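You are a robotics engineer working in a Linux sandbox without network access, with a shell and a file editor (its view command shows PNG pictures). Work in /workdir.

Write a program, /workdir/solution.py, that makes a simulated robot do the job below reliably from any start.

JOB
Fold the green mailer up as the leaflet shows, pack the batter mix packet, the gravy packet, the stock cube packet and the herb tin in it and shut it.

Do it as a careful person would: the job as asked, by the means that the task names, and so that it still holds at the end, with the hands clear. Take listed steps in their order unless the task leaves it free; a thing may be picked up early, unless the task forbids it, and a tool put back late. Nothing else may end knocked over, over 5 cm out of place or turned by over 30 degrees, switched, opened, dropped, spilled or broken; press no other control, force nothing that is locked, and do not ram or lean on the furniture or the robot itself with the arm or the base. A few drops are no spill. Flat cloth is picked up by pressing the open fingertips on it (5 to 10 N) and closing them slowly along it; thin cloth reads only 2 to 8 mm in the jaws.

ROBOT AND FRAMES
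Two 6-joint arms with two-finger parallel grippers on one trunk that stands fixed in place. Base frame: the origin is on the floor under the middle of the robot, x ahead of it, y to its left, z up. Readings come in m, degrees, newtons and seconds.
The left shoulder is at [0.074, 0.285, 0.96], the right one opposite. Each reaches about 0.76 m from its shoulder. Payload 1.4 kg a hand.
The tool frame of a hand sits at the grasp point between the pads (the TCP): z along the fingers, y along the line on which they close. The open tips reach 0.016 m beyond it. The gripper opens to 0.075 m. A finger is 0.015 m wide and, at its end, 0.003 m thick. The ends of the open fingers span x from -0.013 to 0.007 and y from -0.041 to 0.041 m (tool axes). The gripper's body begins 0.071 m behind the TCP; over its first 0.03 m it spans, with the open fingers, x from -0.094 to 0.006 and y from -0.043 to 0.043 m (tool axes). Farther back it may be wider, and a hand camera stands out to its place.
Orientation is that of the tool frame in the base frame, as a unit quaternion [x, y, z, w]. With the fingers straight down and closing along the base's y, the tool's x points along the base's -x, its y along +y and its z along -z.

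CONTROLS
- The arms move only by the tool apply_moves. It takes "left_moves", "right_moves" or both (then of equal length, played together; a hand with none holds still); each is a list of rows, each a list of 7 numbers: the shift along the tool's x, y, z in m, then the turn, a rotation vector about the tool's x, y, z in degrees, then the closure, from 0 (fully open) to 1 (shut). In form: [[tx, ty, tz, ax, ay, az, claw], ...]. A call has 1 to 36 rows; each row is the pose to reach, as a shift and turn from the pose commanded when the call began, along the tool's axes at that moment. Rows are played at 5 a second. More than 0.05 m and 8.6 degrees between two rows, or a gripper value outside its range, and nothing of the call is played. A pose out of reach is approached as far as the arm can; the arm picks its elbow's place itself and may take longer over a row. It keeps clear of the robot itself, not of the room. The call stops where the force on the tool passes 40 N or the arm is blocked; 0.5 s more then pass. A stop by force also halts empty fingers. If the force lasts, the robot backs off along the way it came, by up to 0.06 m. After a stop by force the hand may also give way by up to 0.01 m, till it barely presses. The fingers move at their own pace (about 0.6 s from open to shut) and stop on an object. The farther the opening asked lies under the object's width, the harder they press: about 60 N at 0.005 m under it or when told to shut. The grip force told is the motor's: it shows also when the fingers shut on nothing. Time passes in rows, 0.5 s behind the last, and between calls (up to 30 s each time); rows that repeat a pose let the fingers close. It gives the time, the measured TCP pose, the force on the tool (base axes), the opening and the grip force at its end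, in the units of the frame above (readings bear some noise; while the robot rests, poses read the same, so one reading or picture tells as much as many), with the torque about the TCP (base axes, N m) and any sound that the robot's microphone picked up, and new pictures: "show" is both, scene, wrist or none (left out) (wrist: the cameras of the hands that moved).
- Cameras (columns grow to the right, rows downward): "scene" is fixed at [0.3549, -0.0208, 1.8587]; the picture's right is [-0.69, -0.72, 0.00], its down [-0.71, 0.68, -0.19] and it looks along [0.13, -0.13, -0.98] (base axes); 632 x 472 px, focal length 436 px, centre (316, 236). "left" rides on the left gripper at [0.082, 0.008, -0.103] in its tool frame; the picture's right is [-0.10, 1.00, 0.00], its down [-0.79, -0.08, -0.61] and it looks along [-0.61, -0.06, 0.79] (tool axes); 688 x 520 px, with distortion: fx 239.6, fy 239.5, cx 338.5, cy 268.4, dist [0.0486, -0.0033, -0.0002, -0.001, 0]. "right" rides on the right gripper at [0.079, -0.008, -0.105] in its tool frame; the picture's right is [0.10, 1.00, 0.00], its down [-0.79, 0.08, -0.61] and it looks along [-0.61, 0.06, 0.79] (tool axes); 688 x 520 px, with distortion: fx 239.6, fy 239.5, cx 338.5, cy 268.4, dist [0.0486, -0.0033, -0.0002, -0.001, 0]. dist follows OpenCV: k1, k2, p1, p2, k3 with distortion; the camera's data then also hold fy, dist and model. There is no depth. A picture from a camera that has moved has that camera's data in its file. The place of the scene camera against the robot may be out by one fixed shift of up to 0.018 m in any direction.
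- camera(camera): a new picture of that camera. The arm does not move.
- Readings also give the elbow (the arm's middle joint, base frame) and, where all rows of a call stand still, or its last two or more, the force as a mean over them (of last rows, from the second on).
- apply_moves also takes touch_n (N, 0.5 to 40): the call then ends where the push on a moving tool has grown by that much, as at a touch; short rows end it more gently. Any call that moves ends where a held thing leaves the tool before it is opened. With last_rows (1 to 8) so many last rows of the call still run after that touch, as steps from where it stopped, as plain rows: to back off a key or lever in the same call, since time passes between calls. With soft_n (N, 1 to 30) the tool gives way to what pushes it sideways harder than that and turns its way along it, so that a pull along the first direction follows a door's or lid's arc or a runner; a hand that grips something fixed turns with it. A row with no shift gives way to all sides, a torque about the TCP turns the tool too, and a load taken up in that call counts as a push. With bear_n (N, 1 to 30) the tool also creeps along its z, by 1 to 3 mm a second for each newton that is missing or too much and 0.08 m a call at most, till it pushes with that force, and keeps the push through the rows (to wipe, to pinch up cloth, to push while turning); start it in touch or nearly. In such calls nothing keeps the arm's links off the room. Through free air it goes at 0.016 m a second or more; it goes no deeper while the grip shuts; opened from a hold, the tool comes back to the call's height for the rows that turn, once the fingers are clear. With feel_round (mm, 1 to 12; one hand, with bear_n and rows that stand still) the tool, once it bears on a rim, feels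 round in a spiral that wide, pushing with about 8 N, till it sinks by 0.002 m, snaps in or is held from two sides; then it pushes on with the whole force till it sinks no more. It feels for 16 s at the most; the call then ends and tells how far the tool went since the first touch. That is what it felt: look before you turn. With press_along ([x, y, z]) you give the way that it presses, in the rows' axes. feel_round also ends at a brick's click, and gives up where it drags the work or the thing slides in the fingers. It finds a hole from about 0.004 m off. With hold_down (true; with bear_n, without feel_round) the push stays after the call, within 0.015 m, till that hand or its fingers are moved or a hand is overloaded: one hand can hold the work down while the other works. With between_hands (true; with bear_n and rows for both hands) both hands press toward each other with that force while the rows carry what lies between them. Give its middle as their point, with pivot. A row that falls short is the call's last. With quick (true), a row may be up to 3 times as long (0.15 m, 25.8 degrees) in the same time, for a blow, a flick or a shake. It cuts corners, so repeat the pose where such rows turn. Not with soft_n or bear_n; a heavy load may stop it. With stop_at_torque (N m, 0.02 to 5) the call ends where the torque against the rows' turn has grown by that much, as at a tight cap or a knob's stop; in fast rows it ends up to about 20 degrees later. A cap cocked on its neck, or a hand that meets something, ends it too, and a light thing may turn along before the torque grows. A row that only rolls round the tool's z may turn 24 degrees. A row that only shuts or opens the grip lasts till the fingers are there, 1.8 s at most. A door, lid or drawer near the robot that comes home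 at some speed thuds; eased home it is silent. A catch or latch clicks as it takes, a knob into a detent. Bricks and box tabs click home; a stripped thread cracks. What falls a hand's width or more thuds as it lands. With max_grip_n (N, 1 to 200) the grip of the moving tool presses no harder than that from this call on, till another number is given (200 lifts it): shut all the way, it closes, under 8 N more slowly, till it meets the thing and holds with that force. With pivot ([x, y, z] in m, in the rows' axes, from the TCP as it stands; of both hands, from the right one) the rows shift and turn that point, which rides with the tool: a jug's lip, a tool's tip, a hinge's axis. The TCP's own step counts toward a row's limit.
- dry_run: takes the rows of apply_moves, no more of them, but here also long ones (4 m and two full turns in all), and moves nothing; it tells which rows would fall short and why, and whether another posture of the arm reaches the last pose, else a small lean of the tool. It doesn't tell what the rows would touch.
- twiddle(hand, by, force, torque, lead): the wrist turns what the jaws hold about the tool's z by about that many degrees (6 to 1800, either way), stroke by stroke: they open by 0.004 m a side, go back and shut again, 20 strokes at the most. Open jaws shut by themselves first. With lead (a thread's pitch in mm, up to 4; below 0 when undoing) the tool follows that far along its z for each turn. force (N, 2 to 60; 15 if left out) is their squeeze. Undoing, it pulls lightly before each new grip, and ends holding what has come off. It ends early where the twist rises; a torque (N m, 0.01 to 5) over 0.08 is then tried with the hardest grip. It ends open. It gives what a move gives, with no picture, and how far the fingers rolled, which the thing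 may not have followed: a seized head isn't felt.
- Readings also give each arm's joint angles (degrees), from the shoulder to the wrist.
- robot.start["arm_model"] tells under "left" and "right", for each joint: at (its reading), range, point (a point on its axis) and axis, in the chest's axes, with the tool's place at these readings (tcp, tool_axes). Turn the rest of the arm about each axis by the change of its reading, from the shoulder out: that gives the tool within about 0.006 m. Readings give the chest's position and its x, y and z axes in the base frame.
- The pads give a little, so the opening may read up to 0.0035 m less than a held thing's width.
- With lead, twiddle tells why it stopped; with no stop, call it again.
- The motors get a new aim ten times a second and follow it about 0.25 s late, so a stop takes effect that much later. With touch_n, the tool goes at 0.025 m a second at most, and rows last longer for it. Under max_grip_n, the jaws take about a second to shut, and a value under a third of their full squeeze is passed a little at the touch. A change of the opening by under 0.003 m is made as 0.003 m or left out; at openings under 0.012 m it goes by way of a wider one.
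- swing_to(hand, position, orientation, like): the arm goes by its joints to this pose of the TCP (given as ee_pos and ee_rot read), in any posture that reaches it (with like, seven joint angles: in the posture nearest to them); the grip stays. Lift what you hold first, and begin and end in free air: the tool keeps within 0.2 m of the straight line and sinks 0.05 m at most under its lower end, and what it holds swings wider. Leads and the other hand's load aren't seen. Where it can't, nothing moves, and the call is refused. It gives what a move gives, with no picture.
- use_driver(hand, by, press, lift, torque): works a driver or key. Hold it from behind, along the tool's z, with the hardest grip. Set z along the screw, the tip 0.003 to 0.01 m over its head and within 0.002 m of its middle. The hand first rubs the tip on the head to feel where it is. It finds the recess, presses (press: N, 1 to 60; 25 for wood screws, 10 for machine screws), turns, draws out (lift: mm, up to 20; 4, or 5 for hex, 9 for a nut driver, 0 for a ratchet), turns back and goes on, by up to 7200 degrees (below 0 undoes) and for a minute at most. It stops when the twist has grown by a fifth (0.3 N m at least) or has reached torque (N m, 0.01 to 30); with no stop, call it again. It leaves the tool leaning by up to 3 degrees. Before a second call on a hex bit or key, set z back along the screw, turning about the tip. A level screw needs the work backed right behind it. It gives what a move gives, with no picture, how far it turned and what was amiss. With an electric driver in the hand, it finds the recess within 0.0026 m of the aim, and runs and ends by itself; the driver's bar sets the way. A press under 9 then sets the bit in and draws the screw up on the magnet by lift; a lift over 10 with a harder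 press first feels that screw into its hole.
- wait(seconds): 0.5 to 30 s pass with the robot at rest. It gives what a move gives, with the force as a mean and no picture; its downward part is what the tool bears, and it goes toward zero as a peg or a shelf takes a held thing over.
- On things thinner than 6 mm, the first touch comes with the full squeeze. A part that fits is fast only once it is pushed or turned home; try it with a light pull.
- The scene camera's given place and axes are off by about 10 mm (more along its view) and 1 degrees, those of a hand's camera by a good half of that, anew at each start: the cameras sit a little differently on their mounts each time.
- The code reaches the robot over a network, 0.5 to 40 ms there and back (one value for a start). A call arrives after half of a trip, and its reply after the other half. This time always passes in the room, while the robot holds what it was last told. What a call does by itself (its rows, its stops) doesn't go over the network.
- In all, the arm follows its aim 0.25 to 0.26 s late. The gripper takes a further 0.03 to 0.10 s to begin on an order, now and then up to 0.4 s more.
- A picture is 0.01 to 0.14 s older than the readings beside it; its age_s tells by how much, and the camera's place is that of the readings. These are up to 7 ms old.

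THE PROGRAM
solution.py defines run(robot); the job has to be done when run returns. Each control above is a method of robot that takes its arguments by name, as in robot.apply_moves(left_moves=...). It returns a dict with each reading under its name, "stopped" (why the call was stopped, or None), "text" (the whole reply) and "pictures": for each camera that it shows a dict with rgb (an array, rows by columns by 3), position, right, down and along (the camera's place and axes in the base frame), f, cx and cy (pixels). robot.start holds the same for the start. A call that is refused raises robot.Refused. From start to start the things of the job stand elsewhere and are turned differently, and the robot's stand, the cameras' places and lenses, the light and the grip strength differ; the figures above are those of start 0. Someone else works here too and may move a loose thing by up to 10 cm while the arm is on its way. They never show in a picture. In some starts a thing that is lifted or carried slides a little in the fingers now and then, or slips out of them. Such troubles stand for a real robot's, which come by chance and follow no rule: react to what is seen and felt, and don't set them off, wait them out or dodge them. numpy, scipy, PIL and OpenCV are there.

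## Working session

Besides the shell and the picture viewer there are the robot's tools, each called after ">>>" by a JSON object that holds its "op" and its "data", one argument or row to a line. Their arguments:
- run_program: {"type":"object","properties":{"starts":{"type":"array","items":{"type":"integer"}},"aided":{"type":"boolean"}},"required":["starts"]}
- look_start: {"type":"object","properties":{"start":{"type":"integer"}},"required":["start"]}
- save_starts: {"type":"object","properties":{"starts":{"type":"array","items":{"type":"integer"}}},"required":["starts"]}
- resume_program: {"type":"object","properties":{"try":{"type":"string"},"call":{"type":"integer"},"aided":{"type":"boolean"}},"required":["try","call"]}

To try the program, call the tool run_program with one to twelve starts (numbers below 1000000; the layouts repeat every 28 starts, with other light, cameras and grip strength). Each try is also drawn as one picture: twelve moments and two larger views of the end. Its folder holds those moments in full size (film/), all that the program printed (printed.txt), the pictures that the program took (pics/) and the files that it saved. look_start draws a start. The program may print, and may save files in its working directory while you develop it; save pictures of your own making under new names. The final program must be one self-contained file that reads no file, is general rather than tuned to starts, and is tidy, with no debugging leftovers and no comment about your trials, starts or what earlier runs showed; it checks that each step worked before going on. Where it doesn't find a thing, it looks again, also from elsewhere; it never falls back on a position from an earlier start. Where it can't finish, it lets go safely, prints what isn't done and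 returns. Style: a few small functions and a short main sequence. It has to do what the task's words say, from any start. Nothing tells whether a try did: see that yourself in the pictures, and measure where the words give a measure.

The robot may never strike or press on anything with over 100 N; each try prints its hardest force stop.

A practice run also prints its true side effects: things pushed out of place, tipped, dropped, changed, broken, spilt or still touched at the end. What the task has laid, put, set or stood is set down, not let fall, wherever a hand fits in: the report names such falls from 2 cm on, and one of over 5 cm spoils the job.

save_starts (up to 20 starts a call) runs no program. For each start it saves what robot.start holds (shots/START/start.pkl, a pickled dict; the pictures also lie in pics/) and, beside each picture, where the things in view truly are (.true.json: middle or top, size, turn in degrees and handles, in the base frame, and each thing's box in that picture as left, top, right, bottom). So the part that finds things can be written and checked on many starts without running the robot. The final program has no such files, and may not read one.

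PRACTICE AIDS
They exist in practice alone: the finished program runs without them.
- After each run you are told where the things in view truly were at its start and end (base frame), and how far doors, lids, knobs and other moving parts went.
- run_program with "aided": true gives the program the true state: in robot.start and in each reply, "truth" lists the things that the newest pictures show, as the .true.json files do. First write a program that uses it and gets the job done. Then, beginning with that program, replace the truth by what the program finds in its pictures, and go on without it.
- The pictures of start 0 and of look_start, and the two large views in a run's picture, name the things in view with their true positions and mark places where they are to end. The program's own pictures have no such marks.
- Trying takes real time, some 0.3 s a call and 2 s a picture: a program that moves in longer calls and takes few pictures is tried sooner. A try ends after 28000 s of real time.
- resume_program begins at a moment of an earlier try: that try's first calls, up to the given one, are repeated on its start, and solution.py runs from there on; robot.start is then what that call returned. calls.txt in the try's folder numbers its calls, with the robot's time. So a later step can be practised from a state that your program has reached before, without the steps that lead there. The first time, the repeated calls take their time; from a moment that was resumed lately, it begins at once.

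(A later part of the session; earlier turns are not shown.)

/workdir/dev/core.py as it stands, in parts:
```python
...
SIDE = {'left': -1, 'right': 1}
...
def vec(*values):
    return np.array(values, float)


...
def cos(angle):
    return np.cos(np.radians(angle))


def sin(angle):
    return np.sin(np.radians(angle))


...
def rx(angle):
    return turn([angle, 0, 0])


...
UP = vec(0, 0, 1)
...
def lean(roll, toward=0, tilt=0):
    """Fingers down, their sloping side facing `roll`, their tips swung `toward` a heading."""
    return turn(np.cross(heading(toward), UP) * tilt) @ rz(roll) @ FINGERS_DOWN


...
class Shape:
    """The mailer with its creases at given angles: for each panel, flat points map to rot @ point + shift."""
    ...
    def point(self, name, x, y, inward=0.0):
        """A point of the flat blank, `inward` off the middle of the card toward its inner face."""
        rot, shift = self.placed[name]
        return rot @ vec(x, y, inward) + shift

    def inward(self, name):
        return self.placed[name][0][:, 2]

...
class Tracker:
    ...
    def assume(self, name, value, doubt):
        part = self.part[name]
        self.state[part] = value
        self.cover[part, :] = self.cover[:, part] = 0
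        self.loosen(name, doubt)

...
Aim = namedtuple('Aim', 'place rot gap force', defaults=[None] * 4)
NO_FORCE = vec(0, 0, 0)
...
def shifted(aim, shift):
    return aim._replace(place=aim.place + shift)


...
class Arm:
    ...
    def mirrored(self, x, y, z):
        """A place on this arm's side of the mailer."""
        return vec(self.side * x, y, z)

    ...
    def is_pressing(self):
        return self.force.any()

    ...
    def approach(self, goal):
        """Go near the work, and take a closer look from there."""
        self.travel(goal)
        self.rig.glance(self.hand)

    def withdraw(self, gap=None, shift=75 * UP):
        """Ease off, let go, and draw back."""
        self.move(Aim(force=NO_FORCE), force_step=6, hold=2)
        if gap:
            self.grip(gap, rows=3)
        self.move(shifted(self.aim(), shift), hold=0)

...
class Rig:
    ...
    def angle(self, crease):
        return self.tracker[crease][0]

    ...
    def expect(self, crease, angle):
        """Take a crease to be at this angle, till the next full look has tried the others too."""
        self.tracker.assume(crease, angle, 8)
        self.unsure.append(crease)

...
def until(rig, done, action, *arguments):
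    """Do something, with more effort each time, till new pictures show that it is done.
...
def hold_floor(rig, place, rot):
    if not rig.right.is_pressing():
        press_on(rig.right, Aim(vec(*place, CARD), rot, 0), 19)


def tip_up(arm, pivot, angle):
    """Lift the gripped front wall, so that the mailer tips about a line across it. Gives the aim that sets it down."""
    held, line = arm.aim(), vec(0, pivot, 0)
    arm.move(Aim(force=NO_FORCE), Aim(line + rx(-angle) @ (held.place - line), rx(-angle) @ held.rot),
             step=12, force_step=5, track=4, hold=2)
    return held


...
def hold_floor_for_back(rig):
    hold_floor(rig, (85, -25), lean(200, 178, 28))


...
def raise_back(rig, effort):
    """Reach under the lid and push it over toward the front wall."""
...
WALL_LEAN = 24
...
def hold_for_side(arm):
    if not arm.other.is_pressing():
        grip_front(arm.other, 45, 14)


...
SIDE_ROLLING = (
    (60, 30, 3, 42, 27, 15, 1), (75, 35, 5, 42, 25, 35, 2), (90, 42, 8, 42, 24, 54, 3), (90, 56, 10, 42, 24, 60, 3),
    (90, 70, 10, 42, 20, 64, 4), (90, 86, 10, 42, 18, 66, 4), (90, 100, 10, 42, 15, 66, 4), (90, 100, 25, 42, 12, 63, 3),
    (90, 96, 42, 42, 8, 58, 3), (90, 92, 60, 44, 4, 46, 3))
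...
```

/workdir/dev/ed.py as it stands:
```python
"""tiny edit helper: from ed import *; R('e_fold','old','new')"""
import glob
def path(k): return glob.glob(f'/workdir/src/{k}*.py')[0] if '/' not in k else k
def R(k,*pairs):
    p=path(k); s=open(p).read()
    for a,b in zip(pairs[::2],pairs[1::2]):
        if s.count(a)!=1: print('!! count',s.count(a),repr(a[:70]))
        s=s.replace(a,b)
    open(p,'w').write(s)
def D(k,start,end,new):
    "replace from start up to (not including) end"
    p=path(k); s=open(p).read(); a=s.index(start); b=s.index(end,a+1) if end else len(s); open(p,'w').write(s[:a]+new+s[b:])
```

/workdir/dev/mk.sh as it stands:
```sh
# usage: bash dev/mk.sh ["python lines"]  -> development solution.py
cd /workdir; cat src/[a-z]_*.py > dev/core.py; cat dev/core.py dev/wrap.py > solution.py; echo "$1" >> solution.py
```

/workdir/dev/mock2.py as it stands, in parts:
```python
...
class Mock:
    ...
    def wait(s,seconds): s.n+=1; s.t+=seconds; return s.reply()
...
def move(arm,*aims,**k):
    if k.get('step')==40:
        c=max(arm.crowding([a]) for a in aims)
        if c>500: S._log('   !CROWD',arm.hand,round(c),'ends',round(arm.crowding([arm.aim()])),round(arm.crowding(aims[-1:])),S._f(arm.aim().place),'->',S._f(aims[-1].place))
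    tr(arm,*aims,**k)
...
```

```bash
cd /workdir; ls runs | tr '\n' ' '; for r in 072 079; do echo "--- $r"; ls runs/${r}_*; cut -c1-170 runs/${r}_*/log.txt 2>/dev/null | head -70; done
```

```text
004_start10 005_start10 006_start10 007_start21 008_start21 009_start21 010_start21 011_start21 012_start21 013_start21 014_start21 015_start21 016_start21 017_start21 018_start21 019_start21 020_start21 021_start21 022_start21 023_start21 024_start21 025_start21 026_start21 027_start21 028_start21 029_start21 030_start21 031_start21 032_start21 033_start21 034_start21 035_start21 036_start21 037_start21 038_start21 039_start21 040_start21 041_start21 042_start21 043_start21 044_start21 045_start21 046_start21 047_start21 048_start1 048_start2 048_start3 048_start4 048_start5 048_start6 049_start21 050_start21 051_start21 052_start21 053_start21 054_start21 055_start21 056_start21 057_start21 058_start21 059_start21 060_start21 061_start21 062_start21 063_start21 064_start21 065_start21 066_start21 067_start21 068_start21 069_start21 070_start21 071_start21 072_start21 073_start21 074_start21 075_start21 076_start21 077_start21 078_start21 079_start21 080_start0 080_start12 080_start2 080_start28 080_start3 080_start33 080_start5 080_start6 081_start21 082_start21 083_start21 084_start21 085_start21 086_start21 087_start21 088_start21 089_start21 090_start21 091_start12 091_start21 091_start7 091_start9 092_start12 092_start21 092_start7 092_start9 093_start21 094_start9 095_start9 096_start9 097_start9 098_start9 099_start9 100_start9 --- 072
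calls.txt
film
film.png
log.txt
pics
printed.txt
s0_left.pkl
s0_left.png
s0_right.pkl
s0_right.png
s0_scene.pkl
s0_scene.png
s1_left.pkl
s1_left.png
s1_right.pkl
s1_right.png
s1_scene.pkl
s1_scene.png
s2_left.pkl
s2_left.png
s2_right.pkl
s2_right.png
s2_scene.pkl
s2_scene.png
s3_left.pkl
s3_left.png
s3_right.pkl
s3_right.png
s3_scene.pkl
s3_scene.png
s4_left.pkl
s4_left.png
s4_right.pkl
s4_right.png
s4_scene.pkl
s4_scene.png
s6_left.pkl
s6_left.png
s6_right.pkl
s6_right.png
s6_scene.pkl
s6_scene.png
s7_left.pkl
s7_left.png
s7_right.pkl
s7_right.png
s7_scene.pkl
s7_scene.png
solution.py
st
#172 more | l(-29 -18.1 33.3) e(1 3 3) r(1 0 0) F(-1 -4 16) g75 | M(0 3 1 y-1 t0) F=150 LFe=-37.7 RFe=-37.7 LT=-0.2 RT=-0.2  
#173 wait | l(-29 -15.9 29.2) e(1 5 -1) r(1 0 0) F(0 -3 9) g75 | r(43 27.8 -1.7) e(3 -2 -5) r(-1 0 0) F(1 -1 23) g0 | M(0 3 1 y-1 t0) F=155.4 LFe=-59.5 RFe=-59.5 LT=-0.2 
#174 back | l(-32 -92.9 100.5) e(-2 -1 -1) r(0 0 0) F(-1 1 0) g75 | M(0 3 1 y-1 t0) F=91.1 LFe=-29.9 RFe=-29.9 RT=-0.2 RI=0.9  
#175 release | r(67 10.8 115.4) e(-3 1 2) r(0 1 0) F(-2 2 -1) g0 | M(0 3 1 y-1 t0) F=91.1 LFe=-29.9 RFe=-29.9 LT=-0.2 RT=-0.2 RI=0.9  
#176  | l(-60 -20.6 158.0) e(0 -1 -2) r(0 0 0) F(-1 -2 0) g75 | M(0 0 1 y0 t0) F=91.1 LFe=-29.9 RFe=-29.9 RT=-0.2 RI=0.9  
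#177 both | l(-60 -21.9 158.0) e(0 -2 -2) r(-1 0 0) F(0 -1 -1) g75 | r(68 8.5 114.9) e(-2 0 2) r(0 1 0) F(-3 1 0) g0 | M(0 0 1 y0 t0) F=91.1 LFe=-29.9 RFe=-29.9 RT=-0.2 R
#178  | r(220 -37.7 148.6) e(0 2 -1) r(0 0 -1) F(0 1 0) g0 | M(0 0 1 y0 t0) F=91.1 LFe=-29.9 RFe=-29.9 LT=-0.2 RT=-0.2 RI=0.9  
#179 jump | l(-88 208.8 99.8) e(0 1 8) r(2 1 -3) F(0 -3 -1) g75 | M(0 0 1 y0 t0) LW=4.4 RFe=-29.9 RT=-0.2 RI=0.9  
#180 over | l(-87 205.1 21.5) e(1 -3 -2) r(-1 0 -1) F(-1 0 0) g75 | M(0 0 1 y0 t0) LW=4.4 RFe=-29.9 RT=-0.2 RI=0.9  
#181 low | l(-87 206.4 11.0) e(1 -2 -1) r(0 0 -1) F(0 1 1) g75 | M(0 0 1 y0 t0) LW=4.4 RFe=-29.9 RT=-0.2 RI=0.9  
#182 settle | l(-87 207.1 11.1) e(1 -1 -1) r(0 0 0) F(-1 1 1) g75 | M(0 0 1 y0 t0) LW=4.4 RFe=-29.9 RT=-0.2 RI=0.9  
#183 settle | l(-88 207.7 10.8) e(0 0 -1) r(0 0 0) F(0 -2 1) g75 | M(0 0 1 y0 t0) LW=4.4 RFe=-29.9 RT=-0.2 RI=0.9  
#184 down | l(-88 209.3 5.2) e(0 1 2) r(0 0 0) F(0 0 2) g75 | M(0 0 1 y0 t0) LW=4.4 RFe=-29.9 RT=-0.2 RI=0.9  
#185 press | l(-107 207.3 1.4) e(-2 -1 -1) r(0 1 0) F(3 -3 18) g75 | M(0 0 2 y0 t0) LW=4.4 RFe=-29.9 RT=-0.3 RI=0.8  
#186 close | l(-109 208.6 1.3) e(-4 1 -1) r(-1 1 1) F(-1 -4 18) g53 | M(-3 1 2 y1 t0) LW=4.4 RFe=-29.9 RT=-0.3 RI=0.8  
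#187 lat | l(-99 208.1 1.9) e(-11 0 0) r(0 1 1) F(-6 -2 22) g53 | M(-3 1 2 y1 t0) LW=4.7 RFe=-29.9 RT=-0.3 RI=0.8  
#188 rot24.0 | l(-96 209.2 2.5) e(-8 1 1) r(0 1 0) F(-6 -1 16) g52 | M(-3 1 2 y1 t0) LW=32.2 RFe=-29.9 RT=-0.3 RI=0.8  
#189 rot48 | l(-97 209.9 5.3) e(-9 2 3) r(0 1 0) F(-6 -2 16) g52 | M(-3 1 2 y1 t0) LW=56.7 RFe=-29.9 RT=-0.3 RI=0.8  
#190 open | l(-103 209.7 13.2) e(-15 2 11) r(0 3 1) F(-8 -2 18) g73 | M(-3 1 2 y1 t0) LW=24.5 RFe=-29.9 RT=-0.3 RI=0.8  
#191 unload | l(-105 211.0 16.9) e(-17 3 15) r(1 5 1) F(0 2 6) g74 | M(-3 1 2 y1 t0) LW=24.5 RFe=-29.9 RT=-0.3 RI=0.8  
#192 up | l(-101 208.4 33.0) e(-3 0 1) r(0 0 0) F(1 4 -2) g75 | M(-1 -2 2 y1 t0) LW=24.5 RFe=-29.9 RT=-0.3 RI=0.8  
#193 up | l(-101 204.3 77.4) e(-3 -4 -5) r(-1 0 0) F(0 0 -2) g75 | M(-1 -2 2 y1 t0) LW=24.5 RFe=-29.9 RT=-0.3 RI=0.8  
#194 both | l(-99 207.3 79.6) e(-1 -1 -2) r(0 0 0) F(0 -1 -2) g75 | r(222 -36.4 148.5) e(2 4 -2) r(0 0 0) F(-2 2 -1) g0 | M(0 0 2 y1 t0) LW=24.5 RFe=-29.9 RT=-0.3 RI=0.8 
#195 jump | l(-182 157.5 62.0) e(-17 -13 -38) r(-5 4 2) F(-2 2 -2) g75 | M(0 0 2 y1 t0) LW=24.5 RFe=-29.9 LT=-0.2 RT=-0.3 LI=0.9 RI=0.8  
#196 goto | l(-169 168.7 87.1) e(-4 -1 -13) r(-1 1 1) F(-2 1 0) g75 | M(0 0 2 y1 t0) LW=24.5 RFe=-29.9 LT=-0.2 RT=-0.3 LI=0.9 RI=0.8  
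#197 jump | r(79 -36.0 106.7) e(-6 -11 4) r(-3 2 -3) F(2 -2 0) g0 | M(0 0 2 y1 t0) F=90.9 LW=24.5 RFe=-29.9 LT=-0.2 RT=-0.3 RI=0.8  
#198 goto | r(83 -30.5 106.5) e(-2 -5 3) r(0 1 0) F(1 -2 1) g0 | M(0 0 2 y1 t0) F=90.9 LW=24.5 RFe=-29.9 LT=-0.2 RT=-0.3 RI=0.8  
#199 over | r(86 -33.7 14.4) e(1 -9 -1) r(-1 0 0) F(0 0 0) g0 | M(0 0 2 y1 t0) F=90.9 LW=24.5 RFe=-29.9 LT=-0.2 RT=-0.3 RI=0.8  
#200 hold | r(87 -35.9 3.5) e(2 -11 1) r(-2 -1 0) F(2 -3 24) g0 | M(0 0 1 y1 t0) F=90.9 LW=24.5 RFe=-29.9 LT=-0.2 RT=-0.3 RI=0.8  
#201  | l(-168 167.0 13.6) e(-3 -3 -6) r(-1 1 0) F(0 0 1) g75 | M(0 0 1 y1 t0) F=90.9 LW=24.5 RFe=-29.9 LT=-0.2 RT=-0.3 RI=0.8  
#204 down | l(-162 175.6 3.3) e(-2 1 -1) r(0 0 0) F(1 -1 0) g75 | M(0 0 1 y1 t0) F=90.9 LW=24.5 RFe=-29.9 RT=-0.3 RI=0.8  
#207 under | l(-110 211.8 3.7) e(-2 0 0) r(0 0 0) F(1 -3 1) g75 | M(0 0 1 y1 t0) F=90.9 LW=27.3 RFe=-29.9 RT=-0.3 RI=0.8  
#211 arc | l(-107 128.8 138.1) e(-2 3 3) r(2 0 0) F(-3 5 -2) g75 | M(0 0 5 y1 t2) F=90.9 Lid=8.5 LW=47.2 RFe=-29.9 RO=1.9 RI=0.8  
#212 wait | l(-107 128.6 138.2) e(-2 3 3) r(2 0 0) F(-3 4 -2) g75 | r(87 -35.9 3.8) e(2 -11 1) r(-2 -1 0) F(2 -2 25) g0 | M(0 0 5 y1 t2) F=90.9 Lid=8.2 LW=47.2 RFe=-29.9 
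#213 back | l(-105 199.9 49.0) e(0 -3 -4) r(-1 0 0) F(-2 3 -1) g75 | M(0 0 1 y1 t0) F=90.9 Lid=0.3 LW=25.6 RFe=-29.9 RO=0.6 RI=0.8  
#214 out | l(-186 180.7 51.3) e(-1 -2 -1) r(-1 0 0) F(1 -3 1) g47 | M(0 0 1 y1 t0) F=90.9 B=24.8 Lid=0.3 LW=25.4 RFe=-29.9 RO=0.6 RI=0.8  
#215 pre | l(-174 182.7 17.8) e(1 -3 0) r(0 0 0) F(1 -1 0) g17 | M(0 0 1 y1 t0) F=90.9 B=24.8 LW=25.4 RFe=-29.9 RO=0.6 LT=-0.2 RI=0.7  
#218 in | l(-82 186.8 14.5) e(-4 1 -3) r(0 1 1) F(-2 -1 -1) g0 | M(2 4 1 y-1 t0) F=90.8 B=23.5 Lid=-0.2 LW=44.3 RFe=-29.9 RO=0.6 RI=0.7  
#223 arc | l(-79 49.5 133.1) e(-1 10 13) r(3 -2 1) F(-3 4 4) g0 | M(-3 -4 1 y3 t0) F=90.8 Lid=2.8 Tuck=-1.3 LW=25.6 RFe=-29.9 RBe=-1.4 RO=0.8 RT=0.2 RI=0.7  
#224 wait | l(-79 49.1 132.9) e(-1 10 13) r(3 -2 1) F(-4 6 3) g0 | r(86 -36.1 3.5) e(1 -11 0) r(-2 0 0) F(2 -2 23) g0 | M(-3 -4 1 y3 t0) F=90.8 Lid=2.4 Tuck=-1.3 LW=25.6 
#225 back | l(-80 150.9 86.2) e(-2 0 -2) r(0 0 0) F(-1 0 0) g0 | M(-3 -4 1 y3 t0) F=90.8 B=61.8 Lid=2.4 LW=27.4 RFe=-29.9 RBe=-1.4 RO=0.8 RT=0.2 RI=0.7  
#226 release | r(100 -27.1 74.5) e(-5 -2 2) r(0 1 0) F(-2 1 0) g0 | M(1 -9 1 y5 t0) F=90.7 B=59.3 Lid=2 LW=27.2 RFe=-29.9 RBe=-1.4 RO=0.5 RT=0.2 RI=0.7  
#227 jump | r(167 -18.7 91.4) e(4 6 -12) r(3 -2 4) F(-2 1 0) g0 | M(1 -1 1 y5 t0) B=58.9 Lid=2 Tuck=-1.3 LW=27.1 RFe=-29.9 RBe=-1.4 RO=0.4 RT=0.2 RI=0.7  
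#228 goto | r(164 -20.0 93.6) e(1 5 -9) r(1 -1 0) F(-1 1 -1) g0 | M(1 -2 1 y5 t0) B=58.7 Lid=1.9 Tuck=-1.3 LW=27.1 RFe=-29.9 RBe=-1.4 RO=0.4 RT=0.2 RI=0.7  
#229 over | r(166 -27.0 10.1) e(3 -2 -5) r(0 -1 0) F(1 1 0) g0 | M(2 -2 2 y5 t0) B=58.4 Lid=1.9 Tuck=-1.3 LW=27 RFe=-29.9 RBe=-1.4 RO=0.3 RT=0.2 RI=0.7  
#230 hold | r(168 -28.3 -0.4) e(5 -3 -3) r(-1 -1 0) F(1 0 20) g0 | M(2 -3 2 y5 t0) B=58.4 Lid=1.9 Tuck=-1.3 LW=27 RFe=-29.9 RBe=-1.4 RT=0.4 RI=0.7  
#233 arc100 | l(-79 48.4 123.1) e(-1 3 2) r(1 0 0) F(-1 3 0) g0 | M(0 -11 2 y8 t0) B=92.4 Lid=2.9 Tuck=-1.2 LW=25.7 RFe=-29.9 RBe=-1.5 RT=0.5 RI=0.7  
#236 arc139 | l(-79 -25.1 81.8) e(-1 -1 0) r(0 0 0) F(-2 2 1) g0 | M(-2 -18 2 y10 t0) Lid=3.4 LW=25.7 RFe=-29.9 RBe=-1.4 RT=0.5 RI=0.7  
#237 wait | l(-79 -24.9 81.2) e(-1 -1 0) r(0 0 0) F(-1 3 0) g0 | r(167 -29.0 -0.0) e(4 -4 -3) r(-1 0 0) F(1 1 19) g0 | M(-2 -18 2 y10 t0) Lid=3.4 LW=25.7 RFe=-29.9 RBe=-1
#238 back | l(-81 88.5 117.6) e(-3 -3 -3) r(-1 0 0) F(1 -3 0) g0 | M(-2 -18 2 y10 t0) B=73.7 Lid=1.4 Tuck=-1.2 LW=25.7 RFe=-29.9 RBe=-1.4 RT=0.5 RI=0.7  
#239 out | l(-189 89.1 138.5) e(-1 -2 -2) r(0 -1 0) F(-1 1 -1) g0 | M(-2 -18 2 y10 t0) F=90.7 Lid=1.1 LW=25.7 RFe=-29.9 RBe=-1.4 RT=0.5 RI=0.7  
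#240 release | r(164 -23.9 92.0) e(1 1 -1) r(0 0 0) F(-1 1 0) g0 | M(-2 -18 2 y10 t0) F=90.7 Lid=1.1 LW=25.7 RFe=-29.9 RBe=-1.4 RT=0.5 RI=0.7  
#241  | l(-169 -10.7 169.4) e(1 -1 -1) r(0 0 0) F(-1 2 0) g0 | r(201 -40.4 146.8) e(1 0 -3) r(-1 0 0) F(-1 1 0) g0 | M(0 0 2 y0 t0) LW=25.7 LFe=-29.9 RFe=-29.9 LT=-0.5 RT
#242 both | l(-169 -11.0 169.1) e(1 -1 -1) r(0 0 0) F(0 1 0) g0 | r(201 -40.3 146.7) e(1 0 -3) r(0 0 0) F(-1 -1 0) g0 | M(0 0 2 y0 t0) LW=25.7 LFe=-29.9 RFe=-29.9 LT=-0.5
#243 jump | l(-84 -71.3 133.2) e(1 -5 2) r(-4 -1 4) F(0 1 0) g0 | M(0 0 2 y0 t0) F=90.7 LW=25.7 LFe=-29.9 RFe=-29.9 LT=-0.5 RT=0.5 RI=0.7  
#244 goto | l(-84 -65.8 132.6) e(1 0 1) r(-1 -1 1) F(0 1 0) g38 | M(0 0 2 y0 t0) F=90.7 LW=25.7 LFe=-29.9 RFe=-29.9 LT=-0.5 RT=0.5 RI=0.7  
#247 down | l(-85 -60.7 41.5) e(0 5 0) r(1 0 0) F(0 0 0) g38 | M(0 0 2 y0 t0) F=90.7 B=70.1 LFe=-29.9 RFe=-29.9 LT=-0.5 RT=0.5 LI=0.5 RI=0.7  
#248 close | l(-85 -62.2 41.0) e(0 4 -1) r(1 0 0) F(-1 0 5) g3 | M(-1 4 2 y-1 t0) F=90.7 B=68.7 LFe=-14.1 RFe=-29.9 LT=-0.5 RT=0.5 LI=0.5 RI=0.7  
#249 set | l(-86 -64.1 40.2) e(-1 4 -1) r(1 0 0) F(-3 1 4) g3 | M(-1 4 1 y-1 t0) F=87.8 LFe=-13.9 RFe=-29.9 LT=-0.5 RT=0.5 LI=0.5 RI=0.7  
#254 carry | l(-83 -84.0 42.0) e(2 -16 1) r(-4 -1 0) F(1 -4 14) g3 | M(1 -19 3 y-0 t1) F=92.9 LFe=-12.4 RFe=-29.9 LO=0.8 LT=-0.5 RT=0.5 LI=0.5 RI=0.7  
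#255 both | l(-83 -83.8 42.0) e(2 -16 1) r(-4 -1 0) F(0 -5 13) g3 | r(198 -37.5 146.7) e(1 0 -3) r(0 0 0) F(0 0 -1) g0 | M(1 -19 3 y-0 t1) F=92.9 LFe=-12.4 RFe=-29.9 LO=0
#256 goto | r(176 -98.6 114.2) e(2 0 -2) r(0 0 0) F(-1 1 0) g0 | M(0 1 3 y-0 t1) F=92.9 LFe=-12.4 RFe=-29.9 LO=0.8 LT=-0.5 RT=0.5 LI=0.5 RI=0.7  
#257 pre | r(140 -103.2 22.3) e(6 -5 -5) r(-1 -1 0) F(2 -1 0) g0 | M(0 1 3 y-0 t1) F=92.9 LFe=-12.3 RFe=-24.4 LO=0.8 LT=-0.4 RT=0.5 LI=0.5 RI=0.7  
#260 ear90 | r(117 -22.4 20.2) e(18 -1 -3) r(-1 -3 -1) F(6 -2 2) g0 | M(-4 8 1 y2 t0) F=92 LFe=-8.7 RFe=81.3 RBe=-1.4 LO=0.6 LT=-0.4 RT=0.5 LI=0.5 RI=0.7  
#262 ear | r(63 -36.4 26.5) e(-6 4 2) r(1 1 0) F(3 0 0) g0 | M(-3 7 2 y1 t0) F=92.1 LFe=-10 RFe=160.4 RBe=-1.4 LO=0.6 LT=-0.4 RT=0.5 LI=0.5 RI=0.7  
#263 wait | l(-85 -60.5 41.6) e(1 -12 0) r(-3 0 1) F(0 -5 13) g3 | r(63 -36.4 26.4) e(-6 4 2) r(1 1 0) F(2 -1 1) g0 | M(-3 6 2 y1 t0) F=92.1 LFe=-10.4 RFe=159.7 RBe=-1.4 
#264 back | r(147 -23.0 91.7) e(-2 2 0) r(1 1 0) F(0 0 0) g0 | M(-2 6 2 y1 t0) F=92.1 LFe=-10.9 RFe=106.7 RBe=-1.4 LO=0.6 LT=-0.4 RT=0.5 LI=0.5 RI=0.7  
#265 both | l(-85 -60.4 41.8) e(1 -12 0) r(-3 0 0) F(-1 -4 12) g3 | r(149 -24.5 91.5) e(0 1 0) r(1 0 0) F(-2 0 -1) g0 | M(-2 6 2 y1 t0) F=92.1 LFe=-11 RFe=106.1 RBe=-1.4 
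#266 jump | r(225 124.6 94.9) e(15 10 -5) r(5 -2 2) F(0 -3 0) g0 | M(0 0 2 y-1 t0) F=92 LFe=-11 RBe=-1.4 LO=0.6 LT=-0.4 RT=0.5 LI=0.5 RI=0.7  
#267 goto | r(215 116.6 102.5) e(5 2 3) r(2 -1 0) F(1 -4 0) g0 | M(0 0 2 y-1 t0) F=91.9 LFe=-11.1 RBe=-1.4 LO=0.6 LT=-0.4 RT=0.5 LI=0.5 RI=0.7  
--- 079
calls.txt
film
film.png
l1_left.pkl
l1_left.png
l1_right.pkl
l1_right.png
l1_scene.pkl
l1_scene.png
l2_left.pkl
l2_left.png
l2_right.pkl
l2_right.png
l2_scene.pkl
l2_scene.png
l3_left.pkl
l3_left.png
l3_right.pkl
l3_right.png
l3_scene.pkl
l3_scene.png
log.txt
p0_left.pkl
p0_left.png
p0_right.pkl
p0_right.png
p0_scene.pkl
p0_scene.png
p1-1_left.pkl
p1-1_left.png
p1-1_right.pkl
p1-1_right.png
p1-1_scene.pkl
p1-1_scene.png
pics
printed.txt
solution.py
st
w0_left.pkl
w0_left.png
w0_right.pkl
w0_right.png
w0_scene.pkl
w0_scene.png
w1_left.pkl
w1_left.png
w1_right.pkl
w1_right.png
w1_scene.pkl
w1_scene.png
#406  | l(-262 -12.1 128.0) e(0 -2 -2) r(0 0 0) F(0 0 0) g0 | M(0 0 2 y-0 t0) F=89.1 B=89.2 Lid=-1 LFe=85.3 RBe=89.6 RO=89.6 LT=31.2 RT=80.3 LI=1.3 RI=99  
#407 jump | l(-153 -8.7 157.6) e(-3 -9 -7) r(-3 2 -2) F(-1 1 0) g0 | M(0 0 2 y-0 t0) F=89.1 B=89.2 LW=18.7 LFe=85.3 LBe=89.5 RBe=89.6 RO=89.6 RT=80.3 LI=1.3 RI=99  
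#408 goto | l(-155 0.3 162.6) e(-5 0 -2) r(-1 1 1) F(-1 2 0) g0 | M(0 0 2 y-0 t0) F=89.1 B=89.2 LW=18.7 LFe=85.3 LBe=89.5 RBe=89.6 RO=89.6 RT=80.3 LI=1.3 RI=99  
#412 wing | l(-141 103.4 148.4) e(-3 1 0) r(0 0 0) F(0 -3 0) g0 | M(0 0 1 y-0 t0) F=89.1 B=85.2 Lid=-5.9 Tuck=-1.2 LW=-20.2 LBe=89.5 RBe=89.6 RO=89.6 RT=80.3 RI=99  
#413 both | l(-141 103.4 148.2) e(-3 1 0) r(0 0 0) F(0 -4 0) g0 | r(46 -72.2 37.3) e(1 -2 -4) r(-1 0 0) F(1 0 15) g2 | M(0 0 1 y-0 t0) F=89.1 B=85.2 Lid=-5.9 Tuck=-1.2 LW
#414 wait | l(-141 103.4 148.3) e(-3 1 0) r(0 0 0) F(0 -2 0) g0 | r(46 -72.2 37.3) e(1 -2 -4) r(-1 0 0) F(1 -1 13) g2 | M(0 0 1 y-0 t0) F=89.1 B=85.2 Lid=-5.9 Tuck=-1.2 L
#415 back | l(-170 2.2 166.6) e(0 2 2) r(1 0 0) F(-1 2 1) g0 | M(0 0 2 y-0 t0) F=89.2 B=87.3 Lid=-1.3 LW=-3.4 LFe=85.3 LBe=89.5 RO=89.6 RT=80.3 LI=1.3 RI=99  
#416 both | l(-170 1.4 166.3) e(0 1 1) r(0 0 0) F(1 1 0) g0 | r(46 -72.2 37.3) e(1 -2 -4) r(-1 0 0) F(1 0 14) g2 | M(0 0 2 y-0 t0) F=89.2 B=87.3 Lid=-1.3 LW=-3.4 LFe=85.3
#417  | l(-262 -11.2 88.8) e(0 -1 -1) r(0 0 0) F(2 -3 1) g0 | M(0 0 2 y-0 t0) F=89.2 B=87.3 Lid=-1.3 LFe=85.3 RO=89.6 LT=31.2 RT=80.3 LI=1.3 RI=99  
#420 pre | l(-258 -12.2 6.7) e(0 0 -2) r(0 0 0) F(-1 0 1) g0 | M(0 0 2 y-0 t0) F=89.2 B=87.4 Lid=-1.3 LFe=85.3 RO=89.6 LT=31.2 RT=80.3 LI=1.3 RI=99  
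#424 roll0 | l(-209 -9.3 6.8) e(-9 3 1) r(1 1 1) F(-7 0 3) g0 | M(0 0 2 y-0 t0) F=89.2 B=87.4 LFe=85.3 LBe=89.5 RO=89.6 LT=31.9 RT=80.3 LI=1.3 RI=99  
#428 roll1 | l(-162 -15.5 30.0) e(-4 -4 2) r(-1 1 0) F(-10 -1 2) g0 | M(6 2 1 y-1 t0) F=89.4 B=87.6 LFe=85.3 LBe=89.5 LO=17.4 RO=89.6 LT=51.2 RT=80.3 LI=2.1 RI=99  
#432 roll2 | l(-107 -16.3 54.2) e(5 -4 -1) r(-1 -1 -1) F(-2 1 0) g0 | M(8 2 2 y-1 t0) F=90.1 LW=-3.4 LFe=89.2 LBe=89.5 LO=82.1 RO=89.6 LT=31.2 RT=80.3 LI=1.1 RI=99  
#435 roll3 | l(-103 -11.3 80.2) e(-6 -5 -6) r(-1 2 0) F(-2 -1 -1) g55 | M(8 2 2 y-1 t0) F=90 LW=-3.4 LFe=90 LBe=90.3 LO=90.4 RO=89.6 LT=46.6 RT=80.3 LI=4 RI=99  
#439 roll4 | l(-93 -3.4 48.1) e(2 5 2) r(1 -1 0) F(1 -1 5) g66 | M(8 2 1 y-1 t0) F=89.8 LW=-3.4 LFe=90 LBe=90.2 LO=90.4 RO=89.6 LT=99.7 RT=80.3 LI=16.4 RI=99  
#442 roll5 | l(-96 -5.7 18.9) e(12 6 4) r(2 -3 -1) F(4 -1 7) g36 | M(7 2 1 y-1 t0) F=89.8 B=87.7 LFe=89.6 LBe=89.5 LO=89.1 RO=89.6 LT=98 RT=80.3 LI=63.3 RI=99  
#443 squeeze | l(-94 -5.8 18.7) e(14 6 4) r(1 -3 -1) F(2 -3 9) g25 | M(6 2 1 y-1 t0) F=89.8 B=87.7 LFe=89.6 LBe=89.5 LO=89.2 RO=89.6 LT=93.9 RT=80.3 LI=68.8 RI=99  
#444 both | l(-94 -5.8 18.7) e(14 6 4) r(1 -3 -1) F(3 -3 8) g25 | r(50 -72.2 37.2) e(5 -2 -4) r(-1 -1 -1) F(1 0 12) g2 | M(6 2 1 y-1 t0) F=89.8 LFe=89.6 LBe=89.5 RBe=89.6
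#445 loose | l(-95 -5.7 18.8) e(12 6 4) r(2 -3 -1) F(0 -3 8) g21 | M(6 2 1 y-1 t0) F=89.8 LFe=89.5 LBe=89.5 RBe=89.6 LO=89 RO=89.6 LT=82.5 RT=80.3 LI=85 RI=99  
#446 up | l(-102 -13.5 26.8) e(0 0 0) r(0 0 0) F(0 0 0) g18 | M(4 -1 3 y1 t1) F=91.1 LFe=89.6 LBe=89.6 RBe=89.6 LO=89.7 RO=89.7 LT=80 RT=80.3 LI=99.3 RI=99 STOP stopped i
#447 seat | l(-101 -11.6 25.7) e(4 -2 4) r(0 -1 0) F(0 -6 10) g9 | M(4 -1 2 y-0 t0) F=90.1 LFe=89.6 LBe=89.6 RBe=89.6 LO=89.7 RO=89.7 LT=81 RT=80.3 LI=99.3 RI=99  ['heard
#448 open | l(-103 -11.3 20.3) e(2 -1 -2) r(0 -1 0) F(0 -1 0) g37 | M(4 -1 2 y-0 t0) F=90 LFe=89.6 LBe=89.6 RBe=89.6 LO=89.6 RO=89.6 LT=81.1 RT=80.3 LI=98.2 RI=99  
#449 both | l(-103 -11.2 20.3) e(2 -1 -2) r(0 -1 0) F(0 -1 0) g37 | r(46 -70.6 41.3) e(0 0 0) r(0 0 0) F(0 0 0) g2 | M(4 -1 2 y-0 t0) F=90 LW=-3.4 LFe=89.6 LBe=89.6 LO=89
#450 up | l(-103 -23.9 97.4) e(1 -2 -3) r(0 0 0) F(-1 0 -1) g37 | M(4 -1 2 y-0 t0) F=90 LW=-3.4 LFe=89.6 LBe=89.6 LO=89.6 RO=89.6 LT=81.1 RT=80.3 LI=98.2 RI=99  
#451 turn | l(-104 -12.6 104.3) e(0 -1 -1) r(0 0 0) F(0 0 0) g37 | M(4 -1 2 y-0 t0) F=90 LW=-3.4 LFe=89.6 LBe=89.6 LO=89.6 RO=89.6 LT=81.1 RT=80.3 LI=98.2 RI=99  
#452 both | l(-104 -12.5 104.5) e(0 -1 -1) r(0 0 0) F(0 0 0) g37 | r(46 -70.7 41.3) e(0 0 0) r(0 0 0) F(0 0 0) g2 | M(4 -1 2 y-0 t0) F=90 Lid=-0.9 LW=-3.4 LBe=89.6 LO=89.
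#457 down | l(-102 -8.4 67.7) e(0 0 -2) r(0 0 0) F(-1 -1 2) g37 | M(4 -1 2 y-0 t0) F=90 B=89.3 LW=-3.4 LBe=89.6 LO=89.7 RO=89.6 LT=81.1 RT=80.3 LI=98.2 RI=99  
#458 both | l(-102 -8.4 67.7) e(0 0 -2) r(0 0 0) F(0 0 2) g37 | r(46 -70.7 41.3) e(0 0 0) r(0 0 0) F(1 -1 -1) g2 | M(4 -1 2 y-0 t0) F=90 B=89.3 LW=-3.4 LBe=89.6 LO=89.7 R
#459 press8 | l(-103 -8.7 67.3) e(-1 -1 -3) r(0 0 0) F(0 -1 5) g37 | M(4 -1 2 y-0 t0) F=90 B=89.3 LW=-3.4 LBe=89.6 LO=89.6 RO=89.6 LT=81.1 RT=80.3 LI=98.2 RI=99  
#460 press14 | l(-103 -9.1 66.8) e(-1 -1 -3) r(-1 1 0) F(-1 0 14) g37 | M(4 -1 2 y-0 t0) F=90 B=89.4 LW=-3.4 LBe=89.6 LO=89.7 RO=89.6 LT=81.1 RT=80.3 LI=98.2 RI=99  
#461 release | l(-161 -29.9 148.4) e(1 -2 -2) r(0 0 0) F(1 1 0) g37 | M(4 -1 2 y-0 t0) F=90 B=89.4 LW=-3.4 LBe=89.6 LO=89.6 RO=89.6 LT=81.1 RT=80.3 LI=98.2 RI=99  
#462 unload | r(46 -70.8 41.3) e(0 0 0) r(0 0 0) F(0 0 1) g2 | M(4 -1 1 y-0 t0) F=90 B=89.4 LW=-3.4 LBe=89.6 LO=89.6 RO=89.6 LT=81.1 RT=80.3 LI=98.2 RI=99  
#463 open | r(47 -70.6 41.3) e(0 0 0) r(0 0 0) F(-1 -1 -1) g30 | M(4 -1 1 y-0 t0) F=90 B=89.4 LW=-3.4 LBe=89.6 LO=89.6 RO=89.6 LT=81.1 RT=80.3 LI=98.2 RI=99  
#464 up | r(51 -73.0 122.9) e(4 -2 -8) r(-1 -1 0) F(0 -1 -1) g30 | M(4 -1 1 y-0 t0) F=90 Lid=-0.9 LW=-3.4 LO=89.6 RO=89.6 LT=81.1 RT=80.3 LI=98.2 RI=99  
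#465 both | l(-160 -30.5 148.4) e(2 -3 -2) r(0 0 0) F(1 0 -1) g37 | r(52 -73.4 122.5) e(5 -3 -8) r(-1 -1 0) F(1 0 -2) g30 | M(4 -1 1 y-0 t0) F=90 LW=-3.4 LFe=89.6 LO=89.6
```

```bash
cd /workdir; grep -lE "arc1[45]" runs/*/log.txt | tr '\n' ' '; echo; grep -hE "arc1[45]" -A2 runs/*/log.txt | sed -E 's/\|.*\| M/ M/' | cut -c1-110 | head -40; for d in runs/092_start*; do echo $d; grep -oE "^(#[0-9]+ [a-z_<]+|== .* t=)| (B|F)=[0-9]+" $d/log.txt | awk '/^#/{l=$0;next} /^==/{print;next} {printf "%s%s; ", l,$0}' | cut -c1-260; done
```

```text
runs/016_start21/log.txt runs/021_start21/log.txt runs/022_start21/log.txt runs/037_start21/log.txt runs/038_start21/log.txt runs/039_start21/log.txt runs/044_start21/log.txt 
#37 arc15  M(0 0 1 y0 t0) RO=5.4 RT=5.5 RI=5.1  
#38 arc20  M(0 0 1 y0 t0) RO=7.7 RT=8.6 RI=8.1  
#39 arc30  M(0 0 1 y0 t0) RO=0.6 RT=-0.5 RI=-0.2  
--
#20 arc15  M(0 0 6 y0 t4) F=1.2 B=3.6 LO=0.6  
#21 arc20  M(0 0 7 y0 t5) F=1.7 B=4.7 LO=0.8  
#22 pic left a20 | F=1.7 B=4.7 LO=0.8
--
#19 arc15  M(0 0 1 y-1 t0) F=1  
#20 arc20  M(0 0 1 y-1 t0) F=1  
#21 pic left a20 | F=1
--
#112 arc150  M(115 -27 2 y13 t0) F=19 RFe=0.9 LBe=0.6 RBe=0.8 LT=0.6 RT=-0.5 LI=61.7 RI=21.8  
#113 back  M(115 -27 2 y13 t0) F=19 LW=24.6 RFe=0.9 LBe=0.6 RBe=0.8 RT=-0.5 LI=61.7 RI=21.8  
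#114 out  M(115 -27 2 y13 t0) F=19 LW=24.6 LFe=-0.3 RFe=0.9 LBe=0.6 RBe=0.8 RT=-0.5 RI=21.8  
--
#115 arc150  M(75 -78 2 y17 t0) LW=35.2 RFe=1.1 RBe=-1.4 LT=0.9 RT=0.2 LI=61.3 RI=21.8  
#116 back  M(74 -76 2 y15 t0) B=45.9 Tuck=-0.4 LW=34.2 RW=0.3 RFe=1.1 RBe=-1.4 RT=0.2 RI=21.8  
#117 out  M(74 -76 2 y15 t0) F=16.9 B=45.9 LW=34.2 RW=0.3 RFe=1.1 RBe=-1.4 RT=0.2 RI=21.8  
--
#145 arc155  M(-11 -46 2 y15 t0) B=134.6 LW=23.5 RW=0.3 RFe=1 LBe=-0.3 RBe=-0.6 RT=1.7 RI=21.8  
#146 both  M(-11 -46 2 y15 t0) B=134.6 LW=23.5 RW=0.3 RFe=1 LBe=-0.5 RBe=-0.6 RT=1.7 RI=21.8  
#147 back  M(-11 -46 2 y15 t0) B=66.9 Lid=1.1 LW=23.5 RFe=1 LBe=-0.5 RBe=-0.6 RT=1.7 RI=21.8  
--
#153 arc154  M(-5 -16 2 y4 t0) Lid=18.4 LW=24.7 RW=0.3 RFe=0.2 LBe=-5.6 RBe=-6 RT=1.5 RI=21.8  
#154 wait  M(-5 -16 2 y4 t0) Lid=17.8 LW=24.7 RW=0.3 RFe=0.2 LBe=-10.8 RBe=-10.8 RT=1.5 RI=21.8  
#155 back  M(-5 -16 2 y4 t0) B=79.9 Lid=6.9 Tuck=-0.9 LW=24.7 RFe=0.2 LBe=-0.3 RBe=-0.3 RT=1.4 RI=21.8  
runs/092_start12
== #15 STEP lay it within reach t=
== #15 slide_blank 0 t=
== #41 slide_blank 1 t=
== #63 STEP fold the front wall t=
== #63 raise_front 0 t=
== #63 lift_front_edge 0 t=
#79 lift_edge F=84; #80 lift_edge F=43; #89 raise_front F=45; #99 raise_front F=150; #101 raise_front F=90; == #108 STEP fold the back wall t=
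== #108 raise_back 0 t=
== #108 lift_lid 0 t=
== #108 pinch_up_wing 0 t=
#145 lift_lid B=59; #147 lift_lid B=26; #155 raise_back B=24; #160 push B=99; #162 push B=60; #179 push B=73; == #187 STEP fold the ears in t=
== #187 carry_to_spot 0 t=
#197 carry_to_spot F=88; == #205 fold_flaps right 0 t=
#209 grip_front B=70; #241 fold_flap B=62; == #252 fold_flaps left 0 t=
#288 fold_flap B=55; == #299 STEP fold the side walls t=
== #299 fold_side right 0 t=
== #299 lift_side_edge right 0 t=
== #299 hold_back_upright 0 t=
#310 hold_back_upright B=90; #311 hold_back_upright B=92; == #328 lift_side_edge right 1 t=
== #341 lift_side_edge right 2 t=
runs/092_start21
== #15 STEP lay it within reach t=
== #15 slide_blank 0 t=
== #39 STEP fold the front wall t=
== #39 raise_front 0 t=
== #39 lift_front_edge 0 t=
== #60 lift_front_edge 1 t=
== #73 lift_front_edge 2 t=
runs/092_start7
== #15 STEP lay it within reach t=
== #15 slide_blank 0 t=
== #44 slide_blank 1 t=
== #70 STEP fold the front wall t=
== #70 raise_front 0 t=
== #70 lift_front_edge 0 t=
== #91 lift_front_edge 1 t=
== #104 lift_front_edge 2 t=
runs/092_start9
== #15 STEP lay it within reach t=
== #15 slide_blank 0 t=
== #39 STEP fold the front wall t=
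== #39 raise_front 0 t=
== #39 lift_front_edge 0 t=
#55 lift_edge F=56; #56 lift_edge F=27; #75 raise_front F=148; #77 raise_front F=87; == #84 STEP fold the back wall t=
== #84 raise_back 0 t=
== #84 lift_lid 0 t=
== #84 pinch_up_wing 0 t=
#121 lift_lid B=61; #123 lift_lid B=27; #131 raise_back B=22; #136 push B=100; #138 push B=61; #155 push B=73; == #163 STEP fold the ears in t=
== #163 carry_to_spot 0 t=
#177 withdraw<carry_to_spot B=70; == #182 fold_flaps right 0 t=
#213 fold_flap B=65; == #224 fold_flaps left 0 t=
#225 travel<approach B=61; == #266 STEP fold the side walls t=
== #266 fold_side right 0 t=
== #266 lift_side_edge right 0 t=
== #266 hold_back_upright 0 t=
#278 hold_back_upright B=92; == #296 lift_side_edge right 1 t=
== #309 lift_side_edge right 2 t=
```

```bash
cd /workdir; cp -r src src_100; cd dev; python3 - <<'E'
from ed import *
D('e','def raise_back(rig','# ---------------------------------------------------------------- ears and wings','''def raise_back(rig, effort):
    """Reach under the lid and push it over toward the front wall, then press the back wall itself down."""
    def at(angle, x=-78, lever=120):
        bearing = np.interp(angle, [20, 60, 120], [25, 10, 0])
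        return Aim(vec(x, 66.5 + lever * cos(angle), 3 + lever * sin(angle)),
                   lean(90 + bearing, bearing, np.interp(angle, [90, 130, 145], [58, 48, 28])), 0, NO_FORCE)

    def swing(start, end, **options):
        arm.move(*map(at, np.linspace(start, end, 9)[1:]), **options)

    until(rig, lambda: rig.angle('back') > 16, lift_lid)
    arm, start = rig.left, max(rig.angle('back') - 18, 6)
    hold_floor_for_back(rig)
    arm.approach(shifted(at(start, -180), 35 * UP))
    arm.move(at(start, -175), at(start), step=18, track=3)
    rig.expect('back', 60)
    swing(start, 103, step=18, track=3, hold=12)
    swing(103, 45)
    rig.right.withdraw()
    hold_floor(rig, (160, -25), lean(100, 180, 34))
    swing(45, 134, step=18, track=3)
    expect_wall(rig, 'back')
    arm.move(at(136, -55, 85), at(138, -35, 54), at(150 + 2 * effort, -35, 54)._replace(force=vec(0, -3, -5)),
             step=8, turn_step=6, track=2, most=5, hold=3)
    rig.wait(3)
    arm.move(at(130, -45, 60), at(100, -60, 80), at(75, -78, 100), Aim(at(72, -190).place + 20 * UP, lean(115, 25, 50)),
             force_step=4, hold=0)
    rig.right.withdraw()


''')
R('e','''    rig.expect('front', 89)
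    for hand in SIDE:
        rig.expect(hand + ' front ear', -28)
''','''    expect_wall(rig, 'front')
''','''def hold_floor_for_front(rig):''','''def expect_wall(rig, wall):
    """Folding a wall far over bends its ears back."""
    rig.expect(wall, 89)
    for hand in SIDE:
        rig.expect(f'{hand} {wall} ear', -28)


def hold_floor_for_front(rig):''')
D('e','def hold_back_upright','def hold_for_side','''def straighten_back(rig, effort):
    """Push the sagging back wall upright by the lid's wing, so that its ears lie down on the floor."""
    def at(angle, clear):
        return Aim(rig.shape({'back': angle}).point('right wing', 130, 178, -clear), rot, 0)

    arm, rot, start = rig.right, lean(90, 170, 42), rig.angle('back')
    arm.approach(shifted(at(start, 22), vec(60, -10, 30)))
    arm.move(at(start, 22), step=15, hold=0)
    rig.expect('back', 87)
    arm.move(at(95 + 3 * effort, 6), step=10, track=2, hold=3)
    arm.move(at(85, 12), shifted(at(85, 12), vec(70, 0, 20)), hold=0)


''')
D('e','SIDE_CREASING = (','def astride_wall','''SIDE_ROLLING = (   # the angles of the outer wall, top and inner wall; the jaws' tilt and gap; the force
    (30, 10, 8, 42, 0, 2), (45, 12, 9, 33, 0, 2), (60, 14, 9, 27, 15, 2.5), (75, 15, 10, 24, 30, 2.5),
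    (90, 18, 10, 25, 42, 4), (90, 35, 10, 24, 54, 5), (90, 52, 10, 24, 59, 4), (90, 70, 10, 20, 64, 4),
    (90, 86, 10, 18, 66, 4), (90, 100, 10, 15, 66, 4), (90, 100, 25, 12, 63, 3), (90, 96, 42, 8, 58, 3),
    (90, 92, 60, 4, 46, 3))


def pushing_side(arm, outer_angle, top_angle, inner_angle, tilt, gap=0, force=0):
    """The jaws across a side wall, one finger pushing on its inner wall, the hand leaning clear of the lid."""
    inner = arm.hand + ' inner'
    shape = Shape({arm.hand + ' outer': outer_angle, arm.hand + ' top': top_angle, inner: inner_angle})
    rot = rx(np.interp(outer_angle, [30, 75], [0, WALL_LEAN])) @ lean(90, 90 + 90 * arm.side, tilt)
    place = shape.point(inner, arm.side * 222, np.interp(outer_angle, [30, 75], [-35, -12]), -2)
    return Aim(place - arm.side * gap / 2 * rot[:, 1], rot, gap, force * shape.inward(inner))


def expect_side(rig, arm, outer_angle, top_angle, inner_angle):
    rig.expect(arm.hand + ' outer', outer_angle)
    rig.tracker.assume(arm.hand + ' top', top_angle, 4)
    rig.tracker.assume(arm.hand + ' inner', inner_angle, 4)


def crease_side(rig, arm, effort):
    """Tip the mailer to get a finger under its flat side, and raise that part of the way."""
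    under = pushing_side(arm, 4.5, 0, 0, 50)
    hold_for_side(arm)
    arm.approach(shifted(under, arm.mirrored(45, 0, 55)))
    arm.move(shifted(under, arm.mirrored(40, 0, 2)), step=15, track=3)
    held = tip_up(arm.other, 66.5, 19 + 2 * effort)
    arm.move(shifted(under, arm.mirrored(-4 * effort, 0, 0)), step=10, track=3, most=2)
    expect_side(rig, arm, 36, 1, 1)
    rig.move({arm: [pushing_side(arm, 10, 4, 3, 50, 0, 2)], arm.other: [held]}, step=8, force_step=3)
    arm.move(*(pushing_side(arm, *row) for row in SIDE_ROLLING[:4]), step=10, turn_step=8, track=3, hold=4)
    arm.move(pushing_side(arm, 45, 0, 0, 35), Aim(arm.mirrored(250, -30, 85)), Aim(arm.mirrored(250, -30, 130)),
             step=20, turn_step=8, force_step=4, hold=0)


def roll_side(rig, arm):
    """Push the side up by its inner wall, and bend that over the ears between the open jaws."""
    under = pushing_side(arm, np.clip(rig.angle(arm.hand + ' outer') - 14, 4.5, 28), 0, 0, 44)
    arm.approach(under._replace(place=arm.mirrored(270, -35, 100)))
    arm.move(shifted(under, arm.mirrored(40, 0, 5)), grip=15, hold=0)
    expect_side(rig, arm, 50, 55, 45)
    arm.move(under, *(pushing_side(arm, *row) for row in SIDE_ROLLING), step=10, turn_step=8, track=2, hold=0)


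''')
R('e','''    if arm is rig.right:
        until(rig, lambda: rig.left.is_pressing() and rig.angle('back') > 85, hold_back_upright)
''','''    until(rig, lambda: rig.angle('back') > 82, straighten_back)
''')
R('g',"rig.angle('back') > 50","rig.angle('back') > 82")
E
cd ..; sed -n 1,60p dev/mock2.py
```

```text
"""offline kinematic check of the dev solution.py: python3 dev/mock2.py START"""
import sys,os,pickle,importlib.util,numpy as np
from scipy.spatial.transform import Rotation as Rot
sp=importlib.util.spec_from_file_location('sol','/workdir/solution.py'); S=importlib.util.module_from_spec(sp); sp.loader.exec_module(S)
class Mock:
    class Refused(Exception): pass
    def __init__(s,st):
        s.start=pickle.load(open(f'/workdir/shots/{st}/start.pkl','rb'))
        if S.RESUME: s.start.update(pickle.load(open(S.RESUME,'rb'))[0]['reply']); s.start.pop('truth',0); s.start.pop('heard',0)
        s.P={h:S.read_pose(s.start,h) for h in S.SIDE}; s.c={h:0 for h in s.P}; s.t=0; s.n=0; s.pics=0
    def reply(s):
        r=dict(s.start); r['clock']=s.t; r['text']=''
        for h,(p,R) in s.P.items(): r[h+'_ee_pos']=list(p/1000); r[h+'_ee_rot']=list(Rot.from_matrix(R).as_quat()); r[h+'_finger_gap']=0.075*(1-s.c[h])
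        return r
    def apply_moves(s,**kw):
        s.n+=1
        for h in s.P:
            rows=kw.get(h+'_moves')
            if rows is None: continue
            assert 1<=len(rows)<=36; p0,R0=s.P[h]; n=len(rows); worst=99
            for row in rows:
                p,R=p0+R0@np.array(row[:3])*1000,R0@S.turn(row[3:6])
                if np.linalg.norm(p-s.P[h][0])>50 or np.linalg.norm(S.turn_between(R,s.P[h][1]))>8.6: S._log('ROW TOO LONG',h)
                assert 0<=row[6]<=1; s.P[h]=(p,R); s.c[h]=row[6]
                m,r=S.arm_balls(h,S.joints_for(h,p,R),75*(1-row[6])); worst=min(worst,(S.box_distance(m,*S.TRUNK)-r)[6:].min())
            if worst<5: S._log('   !TRUNK',h,round(worst))
        s.t+=0.5+0.2*n; return s.reply()
    def wait(s,seconds): s.n+=1; s.t+=seconds; return s.reply()
def look(rig):
    m.pics+=3; rig.touched,rig.unsure=False,[]; rig.clicks.update(left=2,right=2); return [S.View('scene',m.start['pictures']['scene'],m.start)]
def glance(rig,h): m.pics+=1
S.Rig.look,S.Rig.glance=look,glance
tr=S.Arm.move
def move(arm,*aims,**k):
    if k.get('step')==40:
        c=max(arm.crowding([a]) for a in aims)
        if c>500: S._log('   !CROWD',arm.hand,round(c),'ends',round(arm.crowding([arm.aim()])),round(arm.crowding(aims[-1:])),S._f(arm.aim().place),'->',S._f(aims[-1].place))
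    tr(arm,*aims,**k)
S.Arm.move=move
os.makedirs('/tmp/mock',exist_ok=True); os.chdir('/tmp/mock')
if os.path.exists('log.txt'): os.remove('log.txt')
m=Mock(int(sys.argv[1])); S.run(m); print('mock done',m.n,'calls',m.pics,'pictures',round(m.t),'s')
```

```bash
cd /workdir/dev; python3 - <<'E'
from ed import *
R('e','''    until(rig, lambda: rig.angle('back') > 82, straighten_back)
''','''    if arm is rig.right:
        until(rig, lambda: rig.angle('back') > 82, straighten_back)
''')
E
cd ..; bash dev/mk.sh "RESUME='/workdir/runs/092_start9/st/84.pkl'; STOP=r' [2]\$|fold_side .* 1|fold_side left'"; timeout 500 python3 dev/mock2.py 9; grep -E "IK!|CROWD|TRUNK|LONG|GAP|EXC" /tmp/mock/log.txt | cut -c1-150;  bash dev/mk.sh "RESUME='/workdir/runs/092_start9/st/266.pkl'; STOP=r' [2]\$|fold_side .* 1|fold_side left'"; timeout 500 python3 dev/mock2.py 9; grep -E "IK!|CROWD|TRUNK|LONG|GAP|EXC|straighten" /tmp/mock/log.txt | cut -c1-150
```

```text
== #295 fold_side right 1 t=302 real=3
mock done 211 calls 35 pictures 302 s
== #326 fold_side right 1 t=84 real=1
mock done 60 calls 13 pictures 84 s
== #289 straighten_back 0 t=37 real=0
#291 straighten_back r(124 150 75) e(-7 9 -12) F(-2 1 0) g0 
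#297 straighten_back r(130 62 113) e(0 0 0) F(-2 1 0) g0 
#298 straighten_back r(199 93 139) e(-1 5 7) F(-2 1 0) g0 
```

```bash
cd /workdir; bash dev/mk.sh "RESUME='/workdir/runs/092_start9/st/84.pkl'; STOP=r' [2]\$|fold_side .* 1|STEP fold the lid'; VERBOSE=('roll_side','squeeze_side'); mark('roll_side','squeeze_side')"
```

```text
(no output)
```

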